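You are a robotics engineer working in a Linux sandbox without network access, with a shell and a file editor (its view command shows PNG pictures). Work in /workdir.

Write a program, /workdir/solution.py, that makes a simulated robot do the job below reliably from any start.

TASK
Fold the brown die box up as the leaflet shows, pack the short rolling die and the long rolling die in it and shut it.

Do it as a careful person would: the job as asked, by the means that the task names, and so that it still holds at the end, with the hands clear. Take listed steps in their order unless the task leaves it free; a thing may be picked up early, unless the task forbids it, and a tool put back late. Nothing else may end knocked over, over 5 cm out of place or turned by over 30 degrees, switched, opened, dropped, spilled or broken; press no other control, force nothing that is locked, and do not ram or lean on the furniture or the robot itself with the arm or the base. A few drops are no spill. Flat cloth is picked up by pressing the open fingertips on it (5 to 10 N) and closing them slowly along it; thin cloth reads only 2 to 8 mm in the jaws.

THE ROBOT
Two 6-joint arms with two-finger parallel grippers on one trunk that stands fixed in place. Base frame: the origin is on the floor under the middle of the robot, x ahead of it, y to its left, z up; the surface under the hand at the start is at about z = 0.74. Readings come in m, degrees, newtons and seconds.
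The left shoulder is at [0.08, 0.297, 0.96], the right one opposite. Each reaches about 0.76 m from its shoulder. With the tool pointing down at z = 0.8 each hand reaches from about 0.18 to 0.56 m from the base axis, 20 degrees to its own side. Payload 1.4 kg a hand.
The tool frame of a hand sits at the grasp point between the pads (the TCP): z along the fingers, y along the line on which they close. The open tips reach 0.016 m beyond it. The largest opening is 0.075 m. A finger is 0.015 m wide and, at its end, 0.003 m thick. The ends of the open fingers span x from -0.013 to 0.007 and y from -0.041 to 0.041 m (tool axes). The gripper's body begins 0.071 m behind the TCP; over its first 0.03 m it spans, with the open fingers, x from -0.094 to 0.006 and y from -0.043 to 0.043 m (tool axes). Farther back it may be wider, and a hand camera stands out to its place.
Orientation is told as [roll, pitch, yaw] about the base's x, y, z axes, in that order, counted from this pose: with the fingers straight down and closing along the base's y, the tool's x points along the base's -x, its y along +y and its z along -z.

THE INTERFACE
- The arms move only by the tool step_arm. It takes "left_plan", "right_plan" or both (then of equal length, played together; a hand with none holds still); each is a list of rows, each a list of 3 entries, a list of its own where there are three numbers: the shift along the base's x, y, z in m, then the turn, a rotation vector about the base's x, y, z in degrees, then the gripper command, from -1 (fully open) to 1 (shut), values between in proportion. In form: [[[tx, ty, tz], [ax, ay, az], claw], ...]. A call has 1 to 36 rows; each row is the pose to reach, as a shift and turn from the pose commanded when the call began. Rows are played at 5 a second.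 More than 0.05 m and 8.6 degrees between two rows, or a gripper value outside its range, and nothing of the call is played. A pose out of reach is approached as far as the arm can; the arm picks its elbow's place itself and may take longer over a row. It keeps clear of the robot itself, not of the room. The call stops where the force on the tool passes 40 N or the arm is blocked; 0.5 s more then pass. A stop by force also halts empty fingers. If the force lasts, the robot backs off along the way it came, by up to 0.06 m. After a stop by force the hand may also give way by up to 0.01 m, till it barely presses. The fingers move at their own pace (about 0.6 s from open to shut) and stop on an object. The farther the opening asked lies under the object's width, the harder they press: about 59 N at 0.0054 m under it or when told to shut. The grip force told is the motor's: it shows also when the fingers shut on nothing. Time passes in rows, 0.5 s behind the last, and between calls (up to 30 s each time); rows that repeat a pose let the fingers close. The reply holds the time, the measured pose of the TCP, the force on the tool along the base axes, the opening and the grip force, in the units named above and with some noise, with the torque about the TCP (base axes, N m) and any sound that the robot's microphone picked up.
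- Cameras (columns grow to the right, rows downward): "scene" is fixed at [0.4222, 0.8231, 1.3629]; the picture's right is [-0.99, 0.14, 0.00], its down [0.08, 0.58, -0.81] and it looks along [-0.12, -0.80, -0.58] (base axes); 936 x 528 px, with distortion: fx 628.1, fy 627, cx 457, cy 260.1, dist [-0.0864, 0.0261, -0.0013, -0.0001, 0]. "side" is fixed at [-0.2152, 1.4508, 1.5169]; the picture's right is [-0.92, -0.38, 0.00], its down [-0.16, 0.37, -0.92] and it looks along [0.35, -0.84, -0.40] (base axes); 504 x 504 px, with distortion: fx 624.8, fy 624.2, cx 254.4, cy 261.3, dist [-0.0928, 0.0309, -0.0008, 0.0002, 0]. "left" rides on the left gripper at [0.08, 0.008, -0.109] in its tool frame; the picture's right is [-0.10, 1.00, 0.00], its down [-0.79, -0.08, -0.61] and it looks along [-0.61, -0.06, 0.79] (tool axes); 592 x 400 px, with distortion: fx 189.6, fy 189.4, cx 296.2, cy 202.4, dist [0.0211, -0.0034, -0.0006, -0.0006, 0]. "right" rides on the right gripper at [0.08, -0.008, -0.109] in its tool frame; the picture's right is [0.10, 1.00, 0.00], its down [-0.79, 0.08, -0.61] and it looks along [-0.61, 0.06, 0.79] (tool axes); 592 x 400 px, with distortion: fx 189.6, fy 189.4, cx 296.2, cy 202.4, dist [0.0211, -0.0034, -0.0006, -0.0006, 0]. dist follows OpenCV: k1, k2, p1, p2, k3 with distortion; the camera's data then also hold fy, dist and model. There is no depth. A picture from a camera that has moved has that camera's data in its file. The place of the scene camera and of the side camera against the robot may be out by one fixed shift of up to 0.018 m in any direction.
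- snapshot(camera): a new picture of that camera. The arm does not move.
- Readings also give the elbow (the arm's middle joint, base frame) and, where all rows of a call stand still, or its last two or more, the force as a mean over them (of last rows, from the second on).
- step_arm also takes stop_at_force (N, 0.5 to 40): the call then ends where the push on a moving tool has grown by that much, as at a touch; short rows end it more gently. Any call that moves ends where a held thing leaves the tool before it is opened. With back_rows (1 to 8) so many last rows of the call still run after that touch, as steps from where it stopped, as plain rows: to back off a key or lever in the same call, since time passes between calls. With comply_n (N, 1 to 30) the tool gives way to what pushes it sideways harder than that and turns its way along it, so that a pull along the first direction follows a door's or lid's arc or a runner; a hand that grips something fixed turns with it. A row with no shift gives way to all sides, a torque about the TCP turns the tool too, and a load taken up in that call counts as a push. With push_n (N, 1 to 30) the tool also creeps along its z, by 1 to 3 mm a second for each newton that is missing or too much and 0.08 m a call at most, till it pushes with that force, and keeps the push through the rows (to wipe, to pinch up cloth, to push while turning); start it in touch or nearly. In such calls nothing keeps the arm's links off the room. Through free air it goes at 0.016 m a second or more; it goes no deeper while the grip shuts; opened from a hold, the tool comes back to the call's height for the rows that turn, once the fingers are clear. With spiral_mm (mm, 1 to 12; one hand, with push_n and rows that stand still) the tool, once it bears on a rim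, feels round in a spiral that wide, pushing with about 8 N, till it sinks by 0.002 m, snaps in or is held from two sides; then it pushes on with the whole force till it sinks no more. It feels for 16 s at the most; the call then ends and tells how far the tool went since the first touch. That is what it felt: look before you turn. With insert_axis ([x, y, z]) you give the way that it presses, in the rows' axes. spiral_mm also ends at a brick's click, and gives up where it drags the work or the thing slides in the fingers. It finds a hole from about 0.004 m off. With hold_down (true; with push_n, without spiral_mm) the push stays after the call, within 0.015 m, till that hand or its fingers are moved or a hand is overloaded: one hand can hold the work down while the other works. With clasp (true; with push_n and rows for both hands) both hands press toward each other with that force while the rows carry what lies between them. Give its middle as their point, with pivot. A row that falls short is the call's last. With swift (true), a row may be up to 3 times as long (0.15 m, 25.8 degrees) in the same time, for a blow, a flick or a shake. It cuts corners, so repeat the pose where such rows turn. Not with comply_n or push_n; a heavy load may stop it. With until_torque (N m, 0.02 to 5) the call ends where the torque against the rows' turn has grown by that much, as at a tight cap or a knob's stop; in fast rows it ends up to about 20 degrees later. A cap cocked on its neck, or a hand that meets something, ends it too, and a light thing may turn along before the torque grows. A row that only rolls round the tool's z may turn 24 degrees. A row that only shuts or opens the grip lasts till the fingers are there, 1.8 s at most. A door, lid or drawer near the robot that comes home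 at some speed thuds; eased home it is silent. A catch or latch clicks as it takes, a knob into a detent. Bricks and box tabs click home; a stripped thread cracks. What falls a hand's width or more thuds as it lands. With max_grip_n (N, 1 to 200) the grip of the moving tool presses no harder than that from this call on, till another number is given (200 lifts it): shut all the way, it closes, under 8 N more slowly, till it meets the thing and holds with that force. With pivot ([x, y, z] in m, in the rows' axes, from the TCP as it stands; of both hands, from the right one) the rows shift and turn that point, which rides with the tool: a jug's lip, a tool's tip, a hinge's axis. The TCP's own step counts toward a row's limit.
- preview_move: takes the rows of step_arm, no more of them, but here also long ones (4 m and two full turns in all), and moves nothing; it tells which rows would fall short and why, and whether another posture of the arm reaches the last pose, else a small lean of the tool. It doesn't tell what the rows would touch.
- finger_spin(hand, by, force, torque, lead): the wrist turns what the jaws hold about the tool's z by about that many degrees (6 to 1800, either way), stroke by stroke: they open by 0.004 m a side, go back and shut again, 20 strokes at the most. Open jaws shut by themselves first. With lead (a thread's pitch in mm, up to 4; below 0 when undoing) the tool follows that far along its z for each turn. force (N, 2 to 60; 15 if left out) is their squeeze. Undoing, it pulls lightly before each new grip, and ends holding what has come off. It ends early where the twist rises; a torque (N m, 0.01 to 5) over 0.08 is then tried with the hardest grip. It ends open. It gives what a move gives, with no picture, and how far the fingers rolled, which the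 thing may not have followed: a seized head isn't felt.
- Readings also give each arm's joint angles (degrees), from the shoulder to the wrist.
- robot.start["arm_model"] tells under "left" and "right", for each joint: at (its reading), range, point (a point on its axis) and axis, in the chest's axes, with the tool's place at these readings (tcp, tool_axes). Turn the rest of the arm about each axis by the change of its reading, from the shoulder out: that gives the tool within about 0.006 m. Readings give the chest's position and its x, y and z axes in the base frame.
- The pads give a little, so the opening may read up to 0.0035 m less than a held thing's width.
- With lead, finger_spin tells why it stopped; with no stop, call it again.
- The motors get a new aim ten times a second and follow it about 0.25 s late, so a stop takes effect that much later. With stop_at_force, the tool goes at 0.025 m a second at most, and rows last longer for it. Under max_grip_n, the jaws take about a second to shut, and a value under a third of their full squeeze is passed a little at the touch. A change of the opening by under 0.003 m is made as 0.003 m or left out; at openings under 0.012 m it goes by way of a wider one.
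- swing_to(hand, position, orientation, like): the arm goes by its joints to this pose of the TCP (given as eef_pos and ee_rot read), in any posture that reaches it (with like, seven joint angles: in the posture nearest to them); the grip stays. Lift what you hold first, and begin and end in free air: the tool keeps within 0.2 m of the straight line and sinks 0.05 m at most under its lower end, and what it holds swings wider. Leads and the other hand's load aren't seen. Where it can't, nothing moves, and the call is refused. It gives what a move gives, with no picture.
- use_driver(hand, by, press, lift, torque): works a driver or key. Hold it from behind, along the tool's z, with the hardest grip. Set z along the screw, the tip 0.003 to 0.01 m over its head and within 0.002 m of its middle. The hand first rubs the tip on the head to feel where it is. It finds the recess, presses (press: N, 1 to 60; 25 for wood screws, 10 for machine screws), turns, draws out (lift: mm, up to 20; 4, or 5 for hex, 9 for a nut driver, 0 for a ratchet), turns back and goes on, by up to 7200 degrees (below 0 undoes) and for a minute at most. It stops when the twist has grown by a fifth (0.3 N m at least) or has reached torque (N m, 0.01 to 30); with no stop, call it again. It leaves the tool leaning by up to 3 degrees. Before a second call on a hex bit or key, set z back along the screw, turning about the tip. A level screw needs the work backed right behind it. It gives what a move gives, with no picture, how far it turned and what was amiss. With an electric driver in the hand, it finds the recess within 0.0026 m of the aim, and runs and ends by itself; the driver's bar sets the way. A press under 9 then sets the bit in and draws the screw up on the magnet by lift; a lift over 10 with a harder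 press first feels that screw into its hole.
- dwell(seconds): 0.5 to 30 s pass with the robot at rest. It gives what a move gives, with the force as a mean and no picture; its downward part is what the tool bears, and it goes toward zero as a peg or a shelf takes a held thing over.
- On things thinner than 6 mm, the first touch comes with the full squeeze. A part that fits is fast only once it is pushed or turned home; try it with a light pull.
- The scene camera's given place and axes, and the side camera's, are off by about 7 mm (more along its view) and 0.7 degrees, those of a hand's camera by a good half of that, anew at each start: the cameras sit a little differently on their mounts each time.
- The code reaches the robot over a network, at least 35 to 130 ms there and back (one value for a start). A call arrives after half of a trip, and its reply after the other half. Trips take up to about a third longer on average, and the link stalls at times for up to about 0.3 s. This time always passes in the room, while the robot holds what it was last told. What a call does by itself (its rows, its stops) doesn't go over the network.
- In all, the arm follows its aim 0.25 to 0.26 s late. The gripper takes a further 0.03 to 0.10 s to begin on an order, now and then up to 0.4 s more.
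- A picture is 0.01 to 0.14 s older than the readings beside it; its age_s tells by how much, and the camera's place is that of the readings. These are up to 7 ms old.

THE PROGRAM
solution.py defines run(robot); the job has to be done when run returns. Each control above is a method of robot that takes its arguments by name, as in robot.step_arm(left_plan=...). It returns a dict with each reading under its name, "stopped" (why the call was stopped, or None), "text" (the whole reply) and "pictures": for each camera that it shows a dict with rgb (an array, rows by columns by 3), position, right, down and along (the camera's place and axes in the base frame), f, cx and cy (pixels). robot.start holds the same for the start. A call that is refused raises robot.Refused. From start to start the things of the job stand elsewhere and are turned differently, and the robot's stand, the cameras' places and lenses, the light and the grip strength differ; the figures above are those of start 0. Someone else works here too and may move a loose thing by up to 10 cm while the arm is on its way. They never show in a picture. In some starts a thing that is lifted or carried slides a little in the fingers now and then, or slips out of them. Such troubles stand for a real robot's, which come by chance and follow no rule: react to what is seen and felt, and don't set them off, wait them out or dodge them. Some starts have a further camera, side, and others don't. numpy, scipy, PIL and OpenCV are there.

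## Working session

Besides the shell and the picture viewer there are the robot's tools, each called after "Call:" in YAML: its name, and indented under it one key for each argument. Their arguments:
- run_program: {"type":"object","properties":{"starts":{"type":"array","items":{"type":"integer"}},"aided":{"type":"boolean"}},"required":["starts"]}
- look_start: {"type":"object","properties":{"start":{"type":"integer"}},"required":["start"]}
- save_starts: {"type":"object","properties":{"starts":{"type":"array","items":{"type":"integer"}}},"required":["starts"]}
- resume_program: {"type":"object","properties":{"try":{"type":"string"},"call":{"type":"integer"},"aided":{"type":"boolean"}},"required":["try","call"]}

Start 0 reads:
t: 0.0
left_eef_pos: [0.2972, 0.2581, 1.0095]
left_ee_rot: [0.9, 1.1, -0.1]
left_wrist_force: [-0.6, 0.7, -0.4]
left_ft_torque: [0.01, -0.02, -0.02]
left_finger_gap: 0.0749
left_gripper_force: 0.1
left_joint angles: [8.9, 4.0, 0.0, 93.9, 83.3, 90.7, 8.8]
left_elbow: [0.0981, 0.2941, 1.2231]
right_eef_pos: [0.2672, -0.063, 0.9895]
right_ee_rot: [0.1, -0.7, 0.4]
right_wrist_force: [-0.4, 0.2, -0.5]
right_ft_torque: [0.02, -0.02, -0.01]
right_finger_gap: 0.0749
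right_gripper_force: 0.1
right_joint angles: [43.6, 15.7, 0.0, 84.4, 79.3, 90.5, 43.2]
right_elbow: [0.1261, -0.2371, 1.214]
chest position: [-0.0001, 0.0001, 0.9598]
chest axes: [[1.0, -0.0002, 0.0], [0.0002, 1.0, 0.0], [0.0, 0.0, 1.0]]
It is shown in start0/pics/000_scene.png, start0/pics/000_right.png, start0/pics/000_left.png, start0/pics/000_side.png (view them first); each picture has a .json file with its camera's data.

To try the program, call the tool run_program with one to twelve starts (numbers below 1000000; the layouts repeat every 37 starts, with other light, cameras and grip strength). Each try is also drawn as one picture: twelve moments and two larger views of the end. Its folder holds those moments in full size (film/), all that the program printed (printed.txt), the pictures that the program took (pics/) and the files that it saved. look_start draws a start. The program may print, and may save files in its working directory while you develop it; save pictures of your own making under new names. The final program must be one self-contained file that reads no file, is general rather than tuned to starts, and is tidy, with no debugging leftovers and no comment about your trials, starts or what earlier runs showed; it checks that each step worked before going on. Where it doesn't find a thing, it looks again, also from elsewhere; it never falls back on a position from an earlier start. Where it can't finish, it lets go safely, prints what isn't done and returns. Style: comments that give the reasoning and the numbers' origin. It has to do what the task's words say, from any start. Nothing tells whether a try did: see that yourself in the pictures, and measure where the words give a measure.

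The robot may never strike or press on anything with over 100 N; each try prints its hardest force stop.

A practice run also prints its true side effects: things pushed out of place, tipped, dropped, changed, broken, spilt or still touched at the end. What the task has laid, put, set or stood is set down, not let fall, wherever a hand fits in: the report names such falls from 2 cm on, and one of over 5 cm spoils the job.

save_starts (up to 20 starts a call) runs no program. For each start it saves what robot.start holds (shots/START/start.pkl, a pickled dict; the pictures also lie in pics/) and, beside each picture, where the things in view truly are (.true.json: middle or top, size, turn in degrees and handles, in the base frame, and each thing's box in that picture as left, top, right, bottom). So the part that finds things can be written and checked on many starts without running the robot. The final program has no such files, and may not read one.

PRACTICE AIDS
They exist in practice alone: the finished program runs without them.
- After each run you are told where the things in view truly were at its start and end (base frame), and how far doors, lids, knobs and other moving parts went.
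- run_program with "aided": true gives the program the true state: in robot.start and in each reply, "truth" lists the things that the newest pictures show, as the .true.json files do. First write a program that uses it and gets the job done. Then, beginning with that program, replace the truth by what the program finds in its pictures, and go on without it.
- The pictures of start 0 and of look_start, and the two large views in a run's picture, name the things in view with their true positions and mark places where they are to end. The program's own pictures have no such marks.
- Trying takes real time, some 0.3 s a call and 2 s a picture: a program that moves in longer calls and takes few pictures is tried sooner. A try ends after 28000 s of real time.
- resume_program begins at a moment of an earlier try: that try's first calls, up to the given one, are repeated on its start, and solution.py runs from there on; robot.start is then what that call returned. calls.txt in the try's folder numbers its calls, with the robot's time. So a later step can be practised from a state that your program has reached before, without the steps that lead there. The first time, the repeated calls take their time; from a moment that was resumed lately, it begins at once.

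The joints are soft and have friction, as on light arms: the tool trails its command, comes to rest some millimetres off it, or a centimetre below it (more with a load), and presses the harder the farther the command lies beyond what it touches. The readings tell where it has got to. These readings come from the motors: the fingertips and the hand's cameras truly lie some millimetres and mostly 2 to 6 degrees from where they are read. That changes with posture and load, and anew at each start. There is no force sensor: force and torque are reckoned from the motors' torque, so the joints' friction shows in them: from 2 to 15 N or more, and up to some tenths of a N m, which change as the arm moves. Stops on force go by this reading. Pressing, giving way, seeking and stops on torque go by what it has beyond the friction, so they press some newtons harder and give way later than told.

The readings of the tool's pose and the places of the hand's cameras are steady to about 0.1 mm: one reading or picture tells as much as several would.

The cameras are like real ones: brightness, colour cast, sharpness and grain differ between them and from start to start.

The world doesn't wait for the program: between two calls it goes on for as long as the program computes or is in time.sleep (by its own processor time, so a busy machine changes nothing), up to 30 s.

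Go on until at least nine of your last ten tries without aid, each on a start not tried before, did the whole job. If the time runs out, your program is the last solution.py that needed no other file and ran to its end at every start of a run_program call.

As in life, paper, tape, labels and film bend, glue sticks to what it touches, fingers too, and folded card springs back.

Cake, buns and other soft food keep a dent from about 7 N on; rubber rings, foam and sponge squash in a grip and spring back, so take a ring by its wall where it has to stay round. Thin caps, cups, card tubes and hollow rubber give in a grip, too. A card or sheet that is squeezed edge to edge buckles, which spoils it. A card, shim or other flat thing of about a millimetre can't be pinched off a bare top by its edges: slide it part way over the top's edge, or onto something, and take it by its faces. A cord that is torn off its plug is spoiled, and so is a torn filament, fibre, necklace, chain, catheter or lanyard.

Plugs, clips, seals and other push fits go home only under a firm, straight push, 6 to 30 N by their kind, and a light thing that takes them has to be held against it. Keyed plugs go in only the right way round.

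```bash
cd /workdir; ls -laR . | head -60; cat start0/pics/*.json; nproc; free -g
```

```text
.:
total 16
drwxr-xr-x  4 agent agent 4096 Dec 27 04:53 .
drwxr-xr-x 22 root  root  4096 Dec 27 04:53 ..
drwxr-xr-x  2 agent agent 4096 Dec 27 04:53 pics
drwxr-xr-x  3 agent agent 4096 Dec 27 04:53 start0

./pics:
total 8
drwxr-xr-x 2 agent agent 4096 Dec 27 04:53 .
drwxr-xr-x 4 agent agent 4096 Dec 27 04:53 ..

./start0:
total 12
drwxr-xr-x 3 agent agent 4096 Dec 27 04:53 .
drwxr-xr-x 4 agent agent 4096 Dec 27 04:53 ..
drwxr-xr-x 2 agent agent 4096 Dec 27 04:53 pics

./start0/pics:
total 1912
drwxr-xr-x 2 agent agent   4096 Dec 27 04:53 .
drwxr-xr-x 3 agent agent   4096 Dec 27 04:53 ..
-rw-r--r-- 1 agent agent    279 Jan  1  1970 000_left.json
-rw-r--r-- 1 agent agent 399834 Jan  1  1970 000_left.png
-rw-r--r-- 1 agent agent    278 Jan  1  1970 000_right.json
-rw-r--r-- 1 agent agent 375449 Jan  1  1970 000_right.png
-rw-r--r-- 1 agent agent    277 Jan  1  1970 000_scene.json
-rw-r--r-- 1 agent agent 730632 Jan  1  1970 000_scene.png
-rw-r--r-- 1 agent agent    277 Jan  1  1970 000_side.json
-rw-r--r-- 1 agent agent 418110 Jan  1  1970 000_side.png
{"position": [0.2192, 0.2654, 1.1201], "right": [0.1001, 0.9949, 0.0107], "down": [0.7985, -0.0867, 0.5957], "along": [0.5936, -0.0511, -0.8031], "f": 189.6, "cx": 296.2, "cy": 202.4, "fy": 189.4, "dist": [0.0211, -0.0034, -0.0006, -0.0006, 0], "model": "radial", "age_s": 0.023}{"position": [0.1859, -0.0706, 1.098], "right": [-0.1045, 0.9945, -0.003], "down": [0.7786, 0.0836, 0.6219], "along": [0.6187, 0.0626, -0.7831], "f": 189.6, "cx": 296.2, "cy": 202.4, "fy": 189.4, "dist": [0.0211, -0.0034, -0.0006, -0.0006, 0], "model": "radial", "age_s": 0.045}{"position": [0.4222, 0.8231, 1.3629], "right": [-0.9896, 0.1437, 0.0], "down": [0.084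, 0.5782, -0.8116], "along": [-0.1166, -0.8032, -0.5842], "f": 628.1, "cx": 457.0, "cy": 260.1, "fy": 627.0, "dist": [-0.0864, 0.0261, -0.0013, -0.0001, 0], "model": "radial", "age_s": 0.067}{"position": [-0.2152, 1.4508, 1.5169], "right": [-0.923, -0.3848, 0.0], "down": [-0.1552, 0.3723, -0.915], "along": [0.3521, -0.8446, -0.4034], "f": 624.8, "cx": 254.4, "cy": 261.3, "fy": 624.2, "dist": [-0.0928, 0.0309, -0.0008, 0.0002, 0], "model": "radial", "age_s": 0.062}2
               total        used        free      shared  buff/cache   available
Mem:               3           0           3           0           0           3
Swap:              0           0           0
```

View /workdir/start0/pics/000_scene.png

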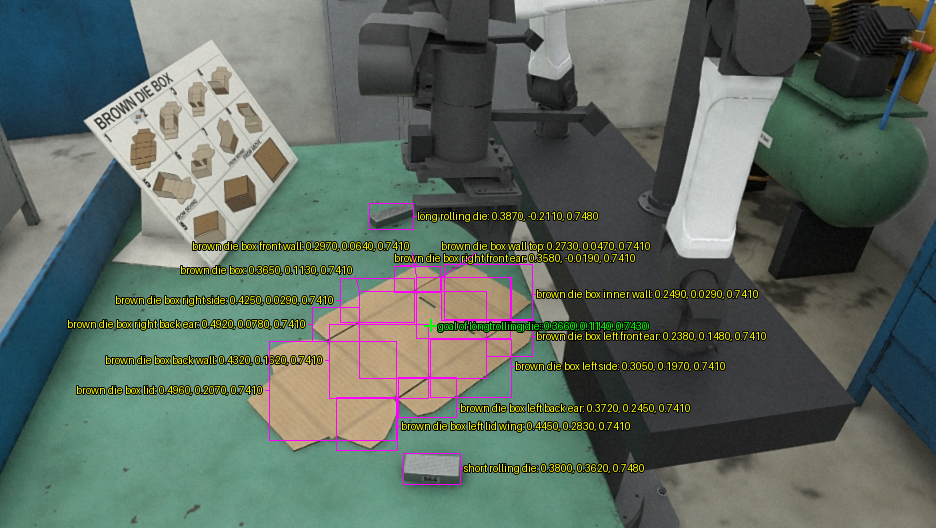

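View /workdir/start0/pics/000_right.png

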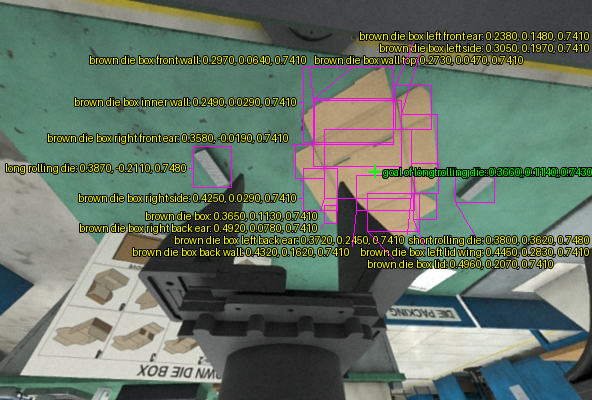

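View /workdir/start0/pics/000_left.png

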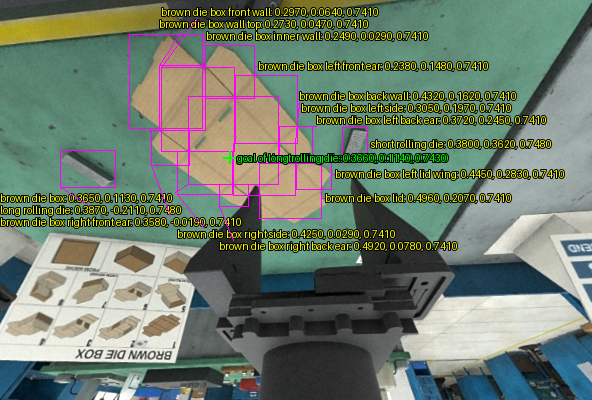

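View /workdir/start0/pics/000_side.png

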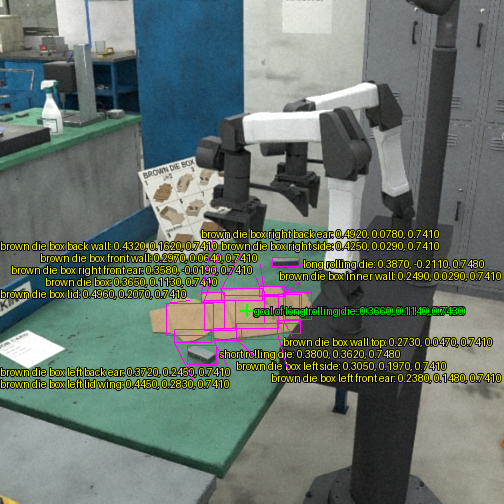

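Call:
save_starts:
  starts: [0,1,2,3,4,5,6,7,8,9,10,11,12,13,14,15,16,17,18,19]

```text
shots/0: start.pkl, pics/000_scene.true.json, pics/000_right.true.json, pics/000_left.true.json, pics/000_side.true.json
shots/1: start.pkl, pics/000_scene.true.json, pics/000_right.true.json, pics/000_left.true.json, pics/000_side.true.json
shots/2: start.pkl, pics/000_scene.true.json, pics/000_right.true.json, pics/000_left.true.json, pics/000_side.true.json
shots/3: start.pkl, pics/000_scene.true.json, pics/000_right.true.json, pics/000_left.true.json, pics/000_side.true.json
shots/4: start.pkl, pics/000_scene.true.json, pics/000_right.true.json, pics/000_left.true.json, pics/000_side.true.json
shots/5: start.pkl, pics/000_scene.true.json, pics/000_right.true.json, pics/000_left.true.json, pics/000_side.true.json
shots/6: start.pkl, pics/000_scene.true.json, pics/000_right.true.json, pics/000_left.true.json, pics/000_side.true.json
shots/7: start.pkl, pics/000_scene.true.json, pics/000_right.true.json, pics/000_left.true.json, pics/000_side.true.json
shots/8: start.pkl, pics/000_scene.true.json, pics/000_right.true.json, pics/000_left.true.json, pics/000_side.true.json
shots/9: start.pkl, pics/000_scene.true.json, pics/000_right.true.json, pics/000_left.true.json, pics/000_side.true.json
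shots/10: start.pkl, pics/000_scene.true.json, pics/000_right.true.json, pics/000_left.true.json, pics/000_side.true.json
shots/11: start.pkl, pics/000_scene.true.json, pics/000_right.true.json, pics/000_left.true.json, pics/000_side.true.json
shots/12: start.pkl, pics/000_scene.true.json, pics/000_right.true.json, pics/000_left.true.json, pics/000_side.true.json
shots/13: start.pkl, pics/000_scene.true.json, pics/000_right.true.json, pics/000_left.true.json, pics/000_side.true.json
shots/14: start.pkl, pics/000_scene.true.json, pics/000_right.true.json, pics/000_left.true.json, pics/000_side.true.json
shots/15: start.pkl, pics/000_scene.true.json, pics/000_right.true.json, pics/000_left.true.json, pics/000_side.true.json
shots/16: start.pkl, pics/000_scene.true.json, pics/000_right.true.json, pics/000_left.true.json, pics/000_side.true.json
shots/17: start.pkl, pics/000_scene.true.json, pics/000_right.true.json, pics/000_left.true.json, pics/000_side.true.json
shots/18: start.pkl, pics/000_scene.true.json, pics/000_right.true.json, pics/000_left.true.json, pics/000_side.true.json
shots/19: start.pkl, pics/000_scene.true.json, pics/000_right.true.json, pics/000_left.true.json, pics/000_side.true.json
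```

```bash
cd /workdir; ls -R shots/0; cat shots/0/pics/000_scene.true.json; echo; python3 -c "
import pickle,pprint
d=pickle.load(open('shots/0/start.pkl','rb'))
for k,v in d.items():
    if k=='pictures':
        for c,p in v.items(): print(c,{a:(b if a!='rgb' else b.shape) for a,b in p.items()})
    else: print(k,':',v)
"; python3 -V; pip list 2>/dev/null
```

```text
shots/0:
pics
start.pkl

shots/0/pics:
000_left.json
000_left.png
000_left.true.json
000_right.json
000_right.png
000_right.true.json
000_scene.json
000_scene.png
000_scene.true.json
000_side.json
000_side.png
000_side.true.json
{"time_s": 0.0, "things": [{"name": "brown die box", "centre": [0.365, 0.113, 0.741], "size": [0.153, 0.113, 0.003], "yaw": -54.0, "tilt": 0, "foot_top_z": [0.74, 0.743], "box": [359, 291, 486, 378]}, {"name": "short rolling die", "centre": [0.38, 0.362, 0.748], "size": [0.064, 0.028, 0.016], "yaw": 167.0, "tilt": 0, "foot_top_z": [0.74, 0.756], "box": [403, 453, 460, 484]}, {"name": "brown die box inside", "top": [0.366, 0.114, 0.743], "size": [0.126, 0.076], "yaw": -54.0}, {"name": "long rolling die", "centre": [0.387, -0.211, 0.748], "size": [0.08, 0.028, 0.016], "yaw": 27.0, "tilt": 0, "foot_top_z": [0.74, 0.756], "box": [369, 203, 413, 229]}, {"name": "brown die box inner wall", "centre": [0.249, 0.029, 0.741], "handles": [[0.235, 0.019, 0.741]], "moves": "turns", "axis": [-0.59, 0.81, 0.0], "pivot": [0.271, 0.045, 0.741], "now": -0.0, "shut_open": [90.0, 0.0], "box": [444, 264, 532, 319]}, {"name": "brown die box right front ear", "centre": [0.358, -0.019, 0.741], "handles": [[0.337, -0.029, 0.741]], "moves": "turns", "axis": [-0.59, 0.81, 0.0], "pivot": [0.383, -0.002, 0.741], "now": -0.0, "shut_open": [90.0, 0.0], "box": [394, 266, 440, 292]}, {"name": "brown die box wall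 top", "centre": [0.273, 0.047, 0.741], "moves": "turns", "axis": [-0.59, 0.81, 0.0], "pivot": [0.276, 0.049, 0.741], "now": -0.0, "shut_open": [90.0, 0.0], "box": [441, 277, 511, 320]}, {"name": "brown die box left side", "centre": [0.305, 0.197, 0.741], "moves": "turns", "axis": [0.81, 0.59, 0.0], "pivot": [0.32, 0.175, 0.741], "now": -0.0, "shut_open": [90.0, 0.0], "box": [430, 339, 511, 397]}, {"name": "brown die box left back ear", "centre": [0.372, 0.245, 0.741], "handles": [[0.396, 0.25, 0.741]], "moves": "turns", "axis": [0.59, -0.81, 0.0], "pivot": [0.347, 0.228, 0.741], "now": 0.0, "shut_open": [90.0, 0.0], "box": [398, 377, 456, 417]}, {"name": "brown die box front wall", "centre": [0.297, 0.064, 0.741], "moves": "turns", "axis": [-0.59, 0.81, 0.0], "pivot": [0.319, 0.08, 0.741], "now": -0.0, "shut_open": [90.0, 0.0], "box": [416, 277, 510, 338]}, {"name": "brown die box left front ear", "centre": [0.238, 0.148, 0.741], "handles": [[0.226, 0.126, 0.741]], "moves": "turns", "axis": [-0.59, 0.81, 0.0], "pivot": [0.261, 0.166, 0.741], "now": -0.0, "shut_open": [90.0, 0.0], "box": [486, 320, 532, 356]}, {"name": "brown die box left lid wing", "centre": [0.445, 0.283, 0.741], "handles": [[0.445, 0.305, 0.741]], "moves": "turns", "axis": [0.81, 0.59, 0.0], "pivot": [0.454, 0.266, 0.741], "now": 0.0, "shut_open": [90.0, 0.0], "box": [336, 397, 397, 450]}, {"name": "brown die box right side", "centre": [0.425, 0.029, 0.741], "moves": "turns", "axis": [-0.81, -0.59, 0.0], "pivot": [0.41, 0.051, 0.741], "now": -0.0, "shut_open": [90.0, 0.0], "box": [340, 278, 414, 322]}, {"name": "brown die box back wall", "centre": [0.432, 0.162, 0.741], "moves": "turns", "axis": [0.59, -0.81, 0.0], "pivot": [0.411, 0.146, 0.741], "now": -0.0, "shut_open": [90.0, 0.0], "box": [329, 324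, 428, 398]}, {"name": "brown die box lid", "centre": [0.496, 0.207, 0.741], "moves": "turns", "axis": [0.59, -0.81, 0.0], "pivot": [0.454, 0.177, 0.741], "now": -0.0, "shut_open": [90.0, 0.0], "box": [269, 341, 396, 440]}, {"name": "brown die box right back ear", "centre": [0.492, 0.078, 0.741], "handles": [[0.508, 0.094, 0.741]], "moves": "turns", "axis": [0.59, -0.81, 0.0], "pivot": [0.469, 0.06, 0.741], "now": 0.0, "shut_open": [90.0, 0.0], "box": [312, 307, 359, 341]}]}
stopped : None
text : t: 0.0
left_eef_pos: [0.2972, 0.2581, 1.0095]
left_ee_rot: [0.9, 1.1, -0.1]
left_wrist_force: [-0.6, 0.7, -0.4]
left_ft_torque: [0.01, -0.02, -0.02]
left_finger_gap: 0.0749
left_gripper_force: 0.1
left_joint angles: [8.9, 4.0, 0.0, 93.9, 83.3, 90.7, 8.8]
left_elbow: [0.0981, 0.2941, 1.2231]
right_eef_pos: [0.2672, -0.063, 0.9895]
right_ee_rot: [0.1, -0.7, 0.4]
right_wrist_force: [-0.4, 0.2, -0.5]
right_ft_torque: [0.02, -0.02, -0.01]
right_finger_gap: 0.0749
right_gripper_force: 0.1
right_joint angles: [43.6, 15.7, 0.0, 84.4, 79.3, 90.5, 43.2]
right_elbow: [0.1261, -0.2371, 1.214]
chest position: [-0.0001, 0.0001, 0.9598]
chest axes: [[1.0, -0.0002, 0.0], [0.0002, 1.0, 0.0], [0.0, 0.0, 1.0]]
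t : 0.0
left_eef_pos : [0.2972, 0.2581, 1.0095]
left_ee_rot : [0.9, 1.1, -0.1]
left_wrist_force : [-0.6, 0.7, -0.4]
left_ft_torque : [0.01, -0.02, -0.02]
left_finger_gap : 0.0749
left_gripper_force : 0.1
left_joint angles : [8.9, 4.0, 0.0, 93.9, 83.3, 90.7, 8.8]
left_elbow : [0.0981, 0.2941, 1.2231]
right_eef_pos : [0.2672, -0.063, 0.9895]
right_ee_rot : [0.1, -0.7, 0.4]
right_wrist_force : [-0.4, 0.2, -0.5]
right_ft_torque : [0.02, -0.02, -0.01]
right_finger_gap : 0.0749
right_gripper_force : 0.1
right_joint angles : [43.6, 15.7, 0.0, 84.4, 79.3, 90.5, 43.2]
right_elbow : [0.1261, -0.2371, 1.214]
chest position : [-0.0001, 0.0001, 0.9598]
chest axes : [[1.0, -0.0002, 0.0], [0.0002, 1.0, 0.0], [0.0, 0.0, 1.0]]
scene {'position': array([0.4222, 0.8231, 1.3629]), 'right': array([-0.9896,  0.1437,  0.    ]), 'down': array([ 0.084 ,  0.5782, -0.8116]), 'along': array([-0.1166, -0.8032, -0.5842]), 'f': 628.1, 'cx': 457.0, 'cy': 260.1, 'fy': 627.0, 'dist': array([-0.0864,  0.0261, -0.0013, -0.0001,  0.    ]), 'model': 'radial', 'age_s': 0.067, 'rgb': (528, 936, 3)}
right {'position': array([ 0.1859, -0.0706,  1.098 ]), 'right': array([-0.1045,  0.9945, -0.003 ]), 'down': array([0.7786, 0.0836, 0.6219]), 'along': array([ 0.6187,  0.0626, -0.7831]), 'f': 189.6, 'cx': 296.2, 'cy': 202.4, 'fy': 189.4, 'dist': array([ 0.0211, -0.0034, -0.0006, -0.0006,  0.    ]), 'model': 'radial', 'age_s': 0.045, 'rgb': (400, 592, 3)}
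left {'position': array([0.2192, 0.2654, 1.1201]), 'right': array([0.1001, 0.9949, 0.0107]), 'down': array([ 0.7985, -0.0867,  0.5957]), 'along': array([ 0.5936, -0.0511, -0.8031]), 'f': 189.6, 'cx': 296.2, 'cy': 202.4, 'fy': 189.4, 'dist': array([ 0.0211, -0.0034, -0.0006, -0.0006,  0.    ]), 'model': 'radial', 'age_s': 0.023, 'rgb': (400, 592, 3)}
side {'position': array([-0.2152,  1.4508,  1.5169]), 'right': array([-0.923 , -0.3848,  0.    ]), 'down': array([-0.1552,  0.3723, -0.915 ]), 'along': array([ 0.3521, -0.8446, -0.4034]), 'f': 624.8, 'cx': 254.4, 'cy': 261.3, 'fy': 624.2, 'dist': array([-0.0928,  0.0309, -0.0008,  0.0002,  0.    ]), 'model': 'radial', 'age_s': 0.062, 'rgb': (504, 504, 3)}
arm_model : {'left': {'at': [8.89, 3.98, 0.0, 93.94, 83.31, 90.69, 8.77], 'range': [[-148.0, 173.0], [-88.0, 118.0], [0.0, 0.0], [2.0, 175.0], [-88.0, 88.0], [2.0, 178.0], [-118.0, 118.0]], 'point': [[0.06, 0.3, -0.0409], [0.0798, 0.2969, 0.0], [0.0798, 0.2969, 0.0], [0.0979, 0.2941, 0.2634], [0.3458, 0.2553, 0.289], [0.3832, 0.2494, 0.2142], [0.3435, 0.2561, 0.1798]], 'axis': [[0.0, 0.0, -1.0], [0.1546, 0.988, 0.0], [0.0, 0.0, 0.0], [0.1546, 0.988, 0.0], [0.1546, 0.988, 0.0], [0.9878, -0.1545, -0.0215], [0.0193, -0.0153, 0.9997]], 'slides': [False, False, False, False, False, False, False], 'tcp': [0.297, 0.2582, 0.0496], 'tool_axes': [[-0.9998, 0.002, 0.0194], [0.0023, 0.9999, 0.0152], [-0.0193, 0.0153, -0.9997]]}, 'right': {'at': [43.59, 15.69, 0.0, 84.38, 79.35, 90.46, 43.15], 'range': [[-148.0, 173.0], [-88.0, 118.0], [0.0, 0.0], [2.0, 175.0], [-88.0, 88.0], [2.0, 178.0], [-118.0, 118.0]], 'point': [[0.06, -0.3, -0.0409], [0.0745, -0.2862, 0.0], [0.0745, -0.2862, 0.0], [0.1262, -0.237, 0.2542], [0.3085, -0.0634, 0.2704], [0.3377, -0.0357, 0.1968], [0.3095, -0.0629, 0.1611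]], 'axis': [[0.0, 0.0, 1.0], [-0.6895, 0.7243, 0.0], [0.0, 0.0, 0.0], [-0.6895, 0.7243, 0.0], [-0.6895, 0.7243, 0.0], [-0.7243, -0.6894, -0.0102], [0.013, 0.0012, -0.9999]], 'slides': [False, False, False, False, False, False, False], 'tcp': [0.2672, -0.063, 0.0296], 'tool_axes': [[-0.9999, -0.0076, -0.013], [-0.0076, 1.0, 0.0011], [0.013, 0.0012, -0.9999]]}}
Python 3.13.15
```

Call:
save_starts:
  starts: [20,21,22,23,24,25,26,27,28,29,30,31,32,33,34,35,36]

```text
shots/20: start.pkl, pics/000_scene.true.json, pics/000_right.true.json, pics/000_left.true.json, pics/000_side.true.json
shots/21: start.pkl, pics/000_scene.true.json, pics/000_right.true.json, pics/000_left.true.json, pics/000_side.true.json
shots/22: start.pkl, pics/000_scene.true.json, pics/000_right.true.json, pics/000_left.true.json, pics/000_side.true.json
shots/23: start.pkl, pics/000_scene.true.json, pics/000_right.true.json, pics/000_left.true.json, pics/000_side.true.json
shots/24: start.pkl, pics/000_scene.true.json, pics/000_right.true.json, pics/000_left.true.json, pics/000_side.true.json
shots/25: start.pkl, pics/000_scene.true.json, pics/000_right.true.json, pics/000_left.true.json, pics/000_side.true.json
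shots/26: start.pkl, pics/000_scene.true.json, pics/000_right.true.json, pics/000_left.true.json, pics/000_side.true.json
shots/27: start.pkl, pics/000_scene.true.json, pics/000_right.true.json, pics/000_left.true.json, pics/000_side.true.json
shots/28: start.pkl, pics/000_scene.true.json, pics/000_right.true.json, pics/000_left.true.json, pics/000_side.true.json
shots/29: start.pkl, pics/000_scene.true.json, pics/000_right.true.json, pics/000_left.true.json, pics/000_side.true.json
shots/30: start.pkl, pics/000_scene.true.json, pics/000_right.true.json, pics/000_left.true.json, pics/000_side.true.json
shots/31: start.pkl, pics/000_scene.true.json, pics/000_right.true.json, pics/000_left.true.json, pics/000_side.true.json
shots/32: start.pkl, pics/000_scene.true.json, pics/000_right.true.json, pics/000_left.true.json, pics/000_side.true.json
shots/33: start.pkl, pics/000_scene.true.json, pics/000_right.true.json, pics/000_left.true.json, pics/000_side.true.json
shots/34: start.pkl, pics/000_scene.true.json, pics/000_right.true.json, pics/000_left.true.json, pics/000_side.true.json
shots/35: start.pkl, pics/000_scene.true.json, pics/000_right.true.json, pics/000_left.true.json, pics/000_side.true.json
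shots/36: start.pkl, pics/000_scene.true.json, pics/000_right.true.json, pics/000_left.true.json, pics/000_side.true.json
```

```bash
cd /workdir; cat > lay.py <<'E'
import json,pickle,glob,numpy as np
for s in range(37):
    th={}
    for f in glob.glob(f'shots/{s}/pics/*.true.json'):
        for t in json.load(open(f))['things']: th[t['name']]=t
    d=pickle.load(open(f'shots/{s}/start.pkl','rb'))
    b=th['brown die box']; a=th['short rolling die']; l=th['long rolling die']
    lid=th['brown die box lid']['centre']
    ang=np.degrees(np.arctan2(lid[1]-b['centre'][1],lid[0]-b['centre'][0]))
    print(s,b['centre'],b['size'],b['yaw'],'liddir %.0f'%ang,'S',a['centre'][:2],a['size'],a['yaw'],'L',l['centre'][:2],l['size'],l['yaw'],len(th),list(d['pictures'])[3:],np.round(d['pictures']['scene']['position'],2))
print(sorted(th))
E
python3 lay.py; python3 -c "import cv2,scipy,numpy;print(cv2.__version__,scipy.__version__,numpy.__version__)"; python3 -c "import matplotlib"; python3 -c "import mujoco"; which gcc g++
```

```text
0 [0.365, 0.113, 0.741] [0.153, 0.113, 0.003] -54.0 liddir 36 S [0.38, 0.362] [0.064, 0.028, 0.016] 167.0 L [0.387, -0.211] [0.08, 0.028, 0.016] 27.0 16 ['side'] [0.42 0.82 1.36]
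1 [0.426, 0.063, 0.741] [0.153, 0.113, 0.003] -83.0 liddir 7 S [0.319, 0.271] [0.064, 0.028, 0.016] -156.0 L [0.503, -0.161] [0.08, 0.028, 0.016] -57.0 16 ['side'] [-0.14 -0.64  1.92]
2 [0.383, -0.035, 0.741] [0.153, 0.113, 0.003] -72.0 liddir 18 S [0.318, 0.147] [0.064, 0.028, 0.016] 87.0 L [0.467, -0.251] [0.08, 0.028, 0.016] 87.0 16 ['side'] [ 1.05 -0.53  1.42]
3 [0.458, 0.133, 0.741] [0.153, 0.113, 0.003] -43.0 liddir 47 S [0.306, 0.316] [0.064, 0.028, 0.016] -47.0 L [0.295, -0.331] [0.08, 0.028, 0.016] -56.0 16 ['side'] [-0.45 -0.69  1.66]
4 [0.367, -0.043, 0.741] [0.153, 0.113, 0.003] -117.0 liddir -27 S [0.282, 0.232] [0.064, 0.028, 0.016] 52.0 L [0.25, -0.248] [0.08, 0.028, 0.016] -69.0 16 ['side'] [-0.09 -1.    1.69]
5 [0.402, -0.012, 0.741] [0.153, 0.113, 0.003] 156.0 liddir -114 S [0.33, 0.218] [0.064, 0.028, 0.016] -132.0 L [0.344, -0.31] [0.08, 0.028, 0.016] 36.0 16 ['side'] [ 0.06 -0.86  1.37]
4.12.0 1.16.1 2.3.5Traceback (most recent call last):
  File "/workdir/lay.py", line 8, in <module>
    lid=th['brown die box lid']['centre']
        ~~^^^^^^^^^^^^^^^^^^^^^
KeyError: 'brown die box lid'
Traceback (most recent call last):
  File "<string>", line 1, in <module>
    import matplotlib
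ModuleNotFoundError: No module named 'matplotlib'
which: no gcc in (/usr/local/sbin:/usr/local/bin:/usr/sbin:/usr/bin:/sbin:/bin)
which: no g++ in (/usr/local/sbin:/usr/local/bin:/usr/sbin:/usr/bin:/sbin:/bin)
```

```bash
cd /workdir; mkdir -p v; python3 -c "
from PIL import Image
im=Image.open('shots/0/pics/000_scene.png')
im.crop((70,30,320,280)).resize((1250,1250),Image.LANCZOS).save('v/leaf.png')
im.crop((230,180,560,500)).resize((1320,1280),Image.LANCZOS).save('v/blank.png')
"
```

```text
(no output)
```

View /workdir/v/leaf.png

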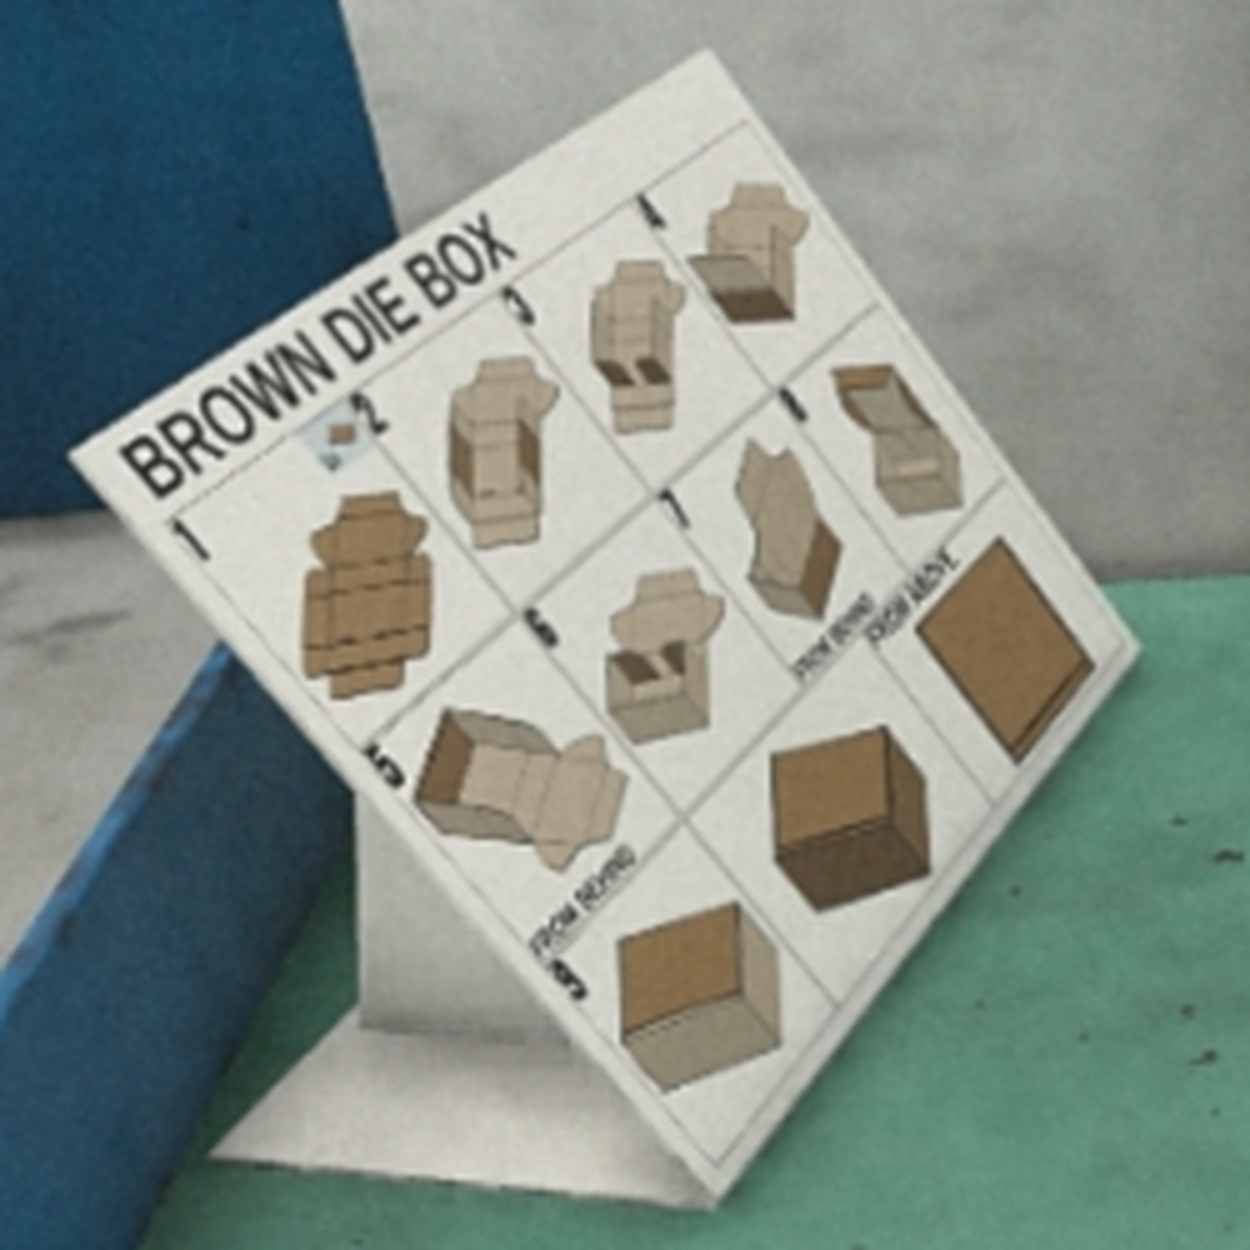

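View /workdir/v/blank.png

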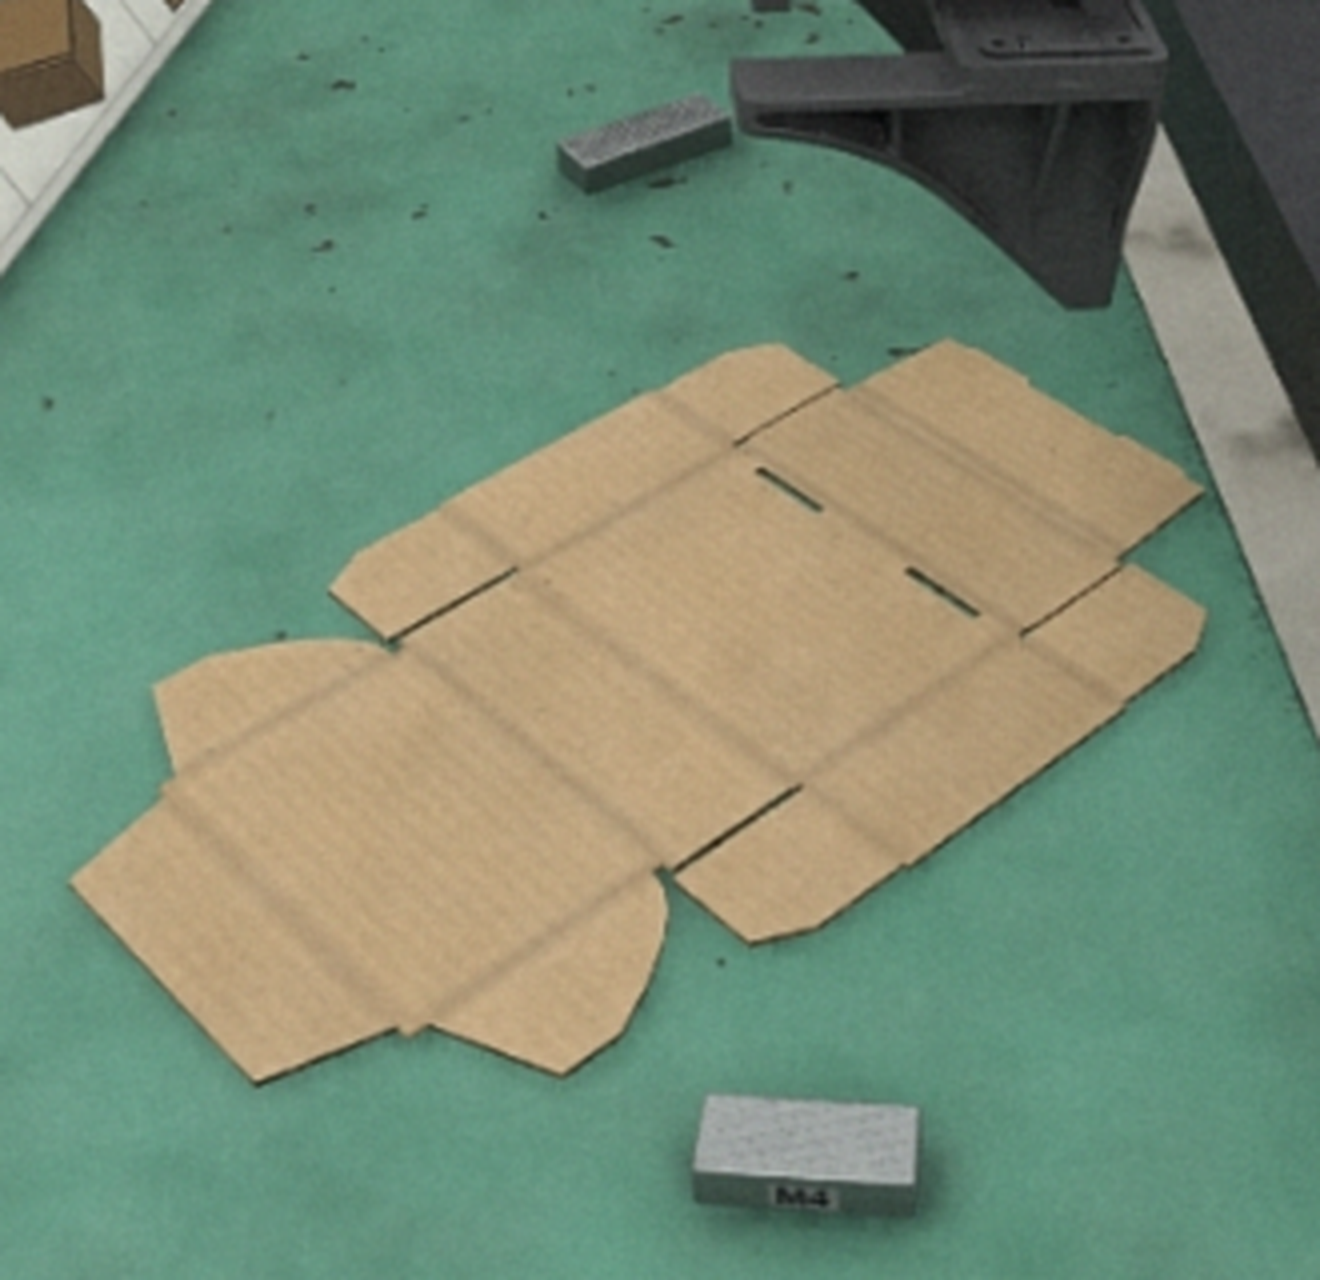

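```bash
cd /workdir; python3 -c "
from PIL import Image
W=Image.new('RGB',(4*468,5*264))
for s in range(20):
    im=Image.open(f'shots/{s}/pics/000_scene.png'); print(s,im.size)
    W.paste(im.resize((468,264),Image.LANCZOS),((s%4)*468,(s//4)*264))
W.save('v/all.png')
"
```

```text
0 (936, 528)
1 (936, 528)
2 (936, 528)
3 (936, 528)
4 (936, 528)
5 (936, 528)
6 (936, 528)
7 (936, 528)
8 (936, 528)
9 (936, 528)
10 (936, 528)
11 (936, 528)
12 (936, 528)
13 (936, 528)
14 (936, 528)
15 (936, 528)
16 (936, 528)
17 (936, 528)
18 (936, 528)
19 (936, 528)
```

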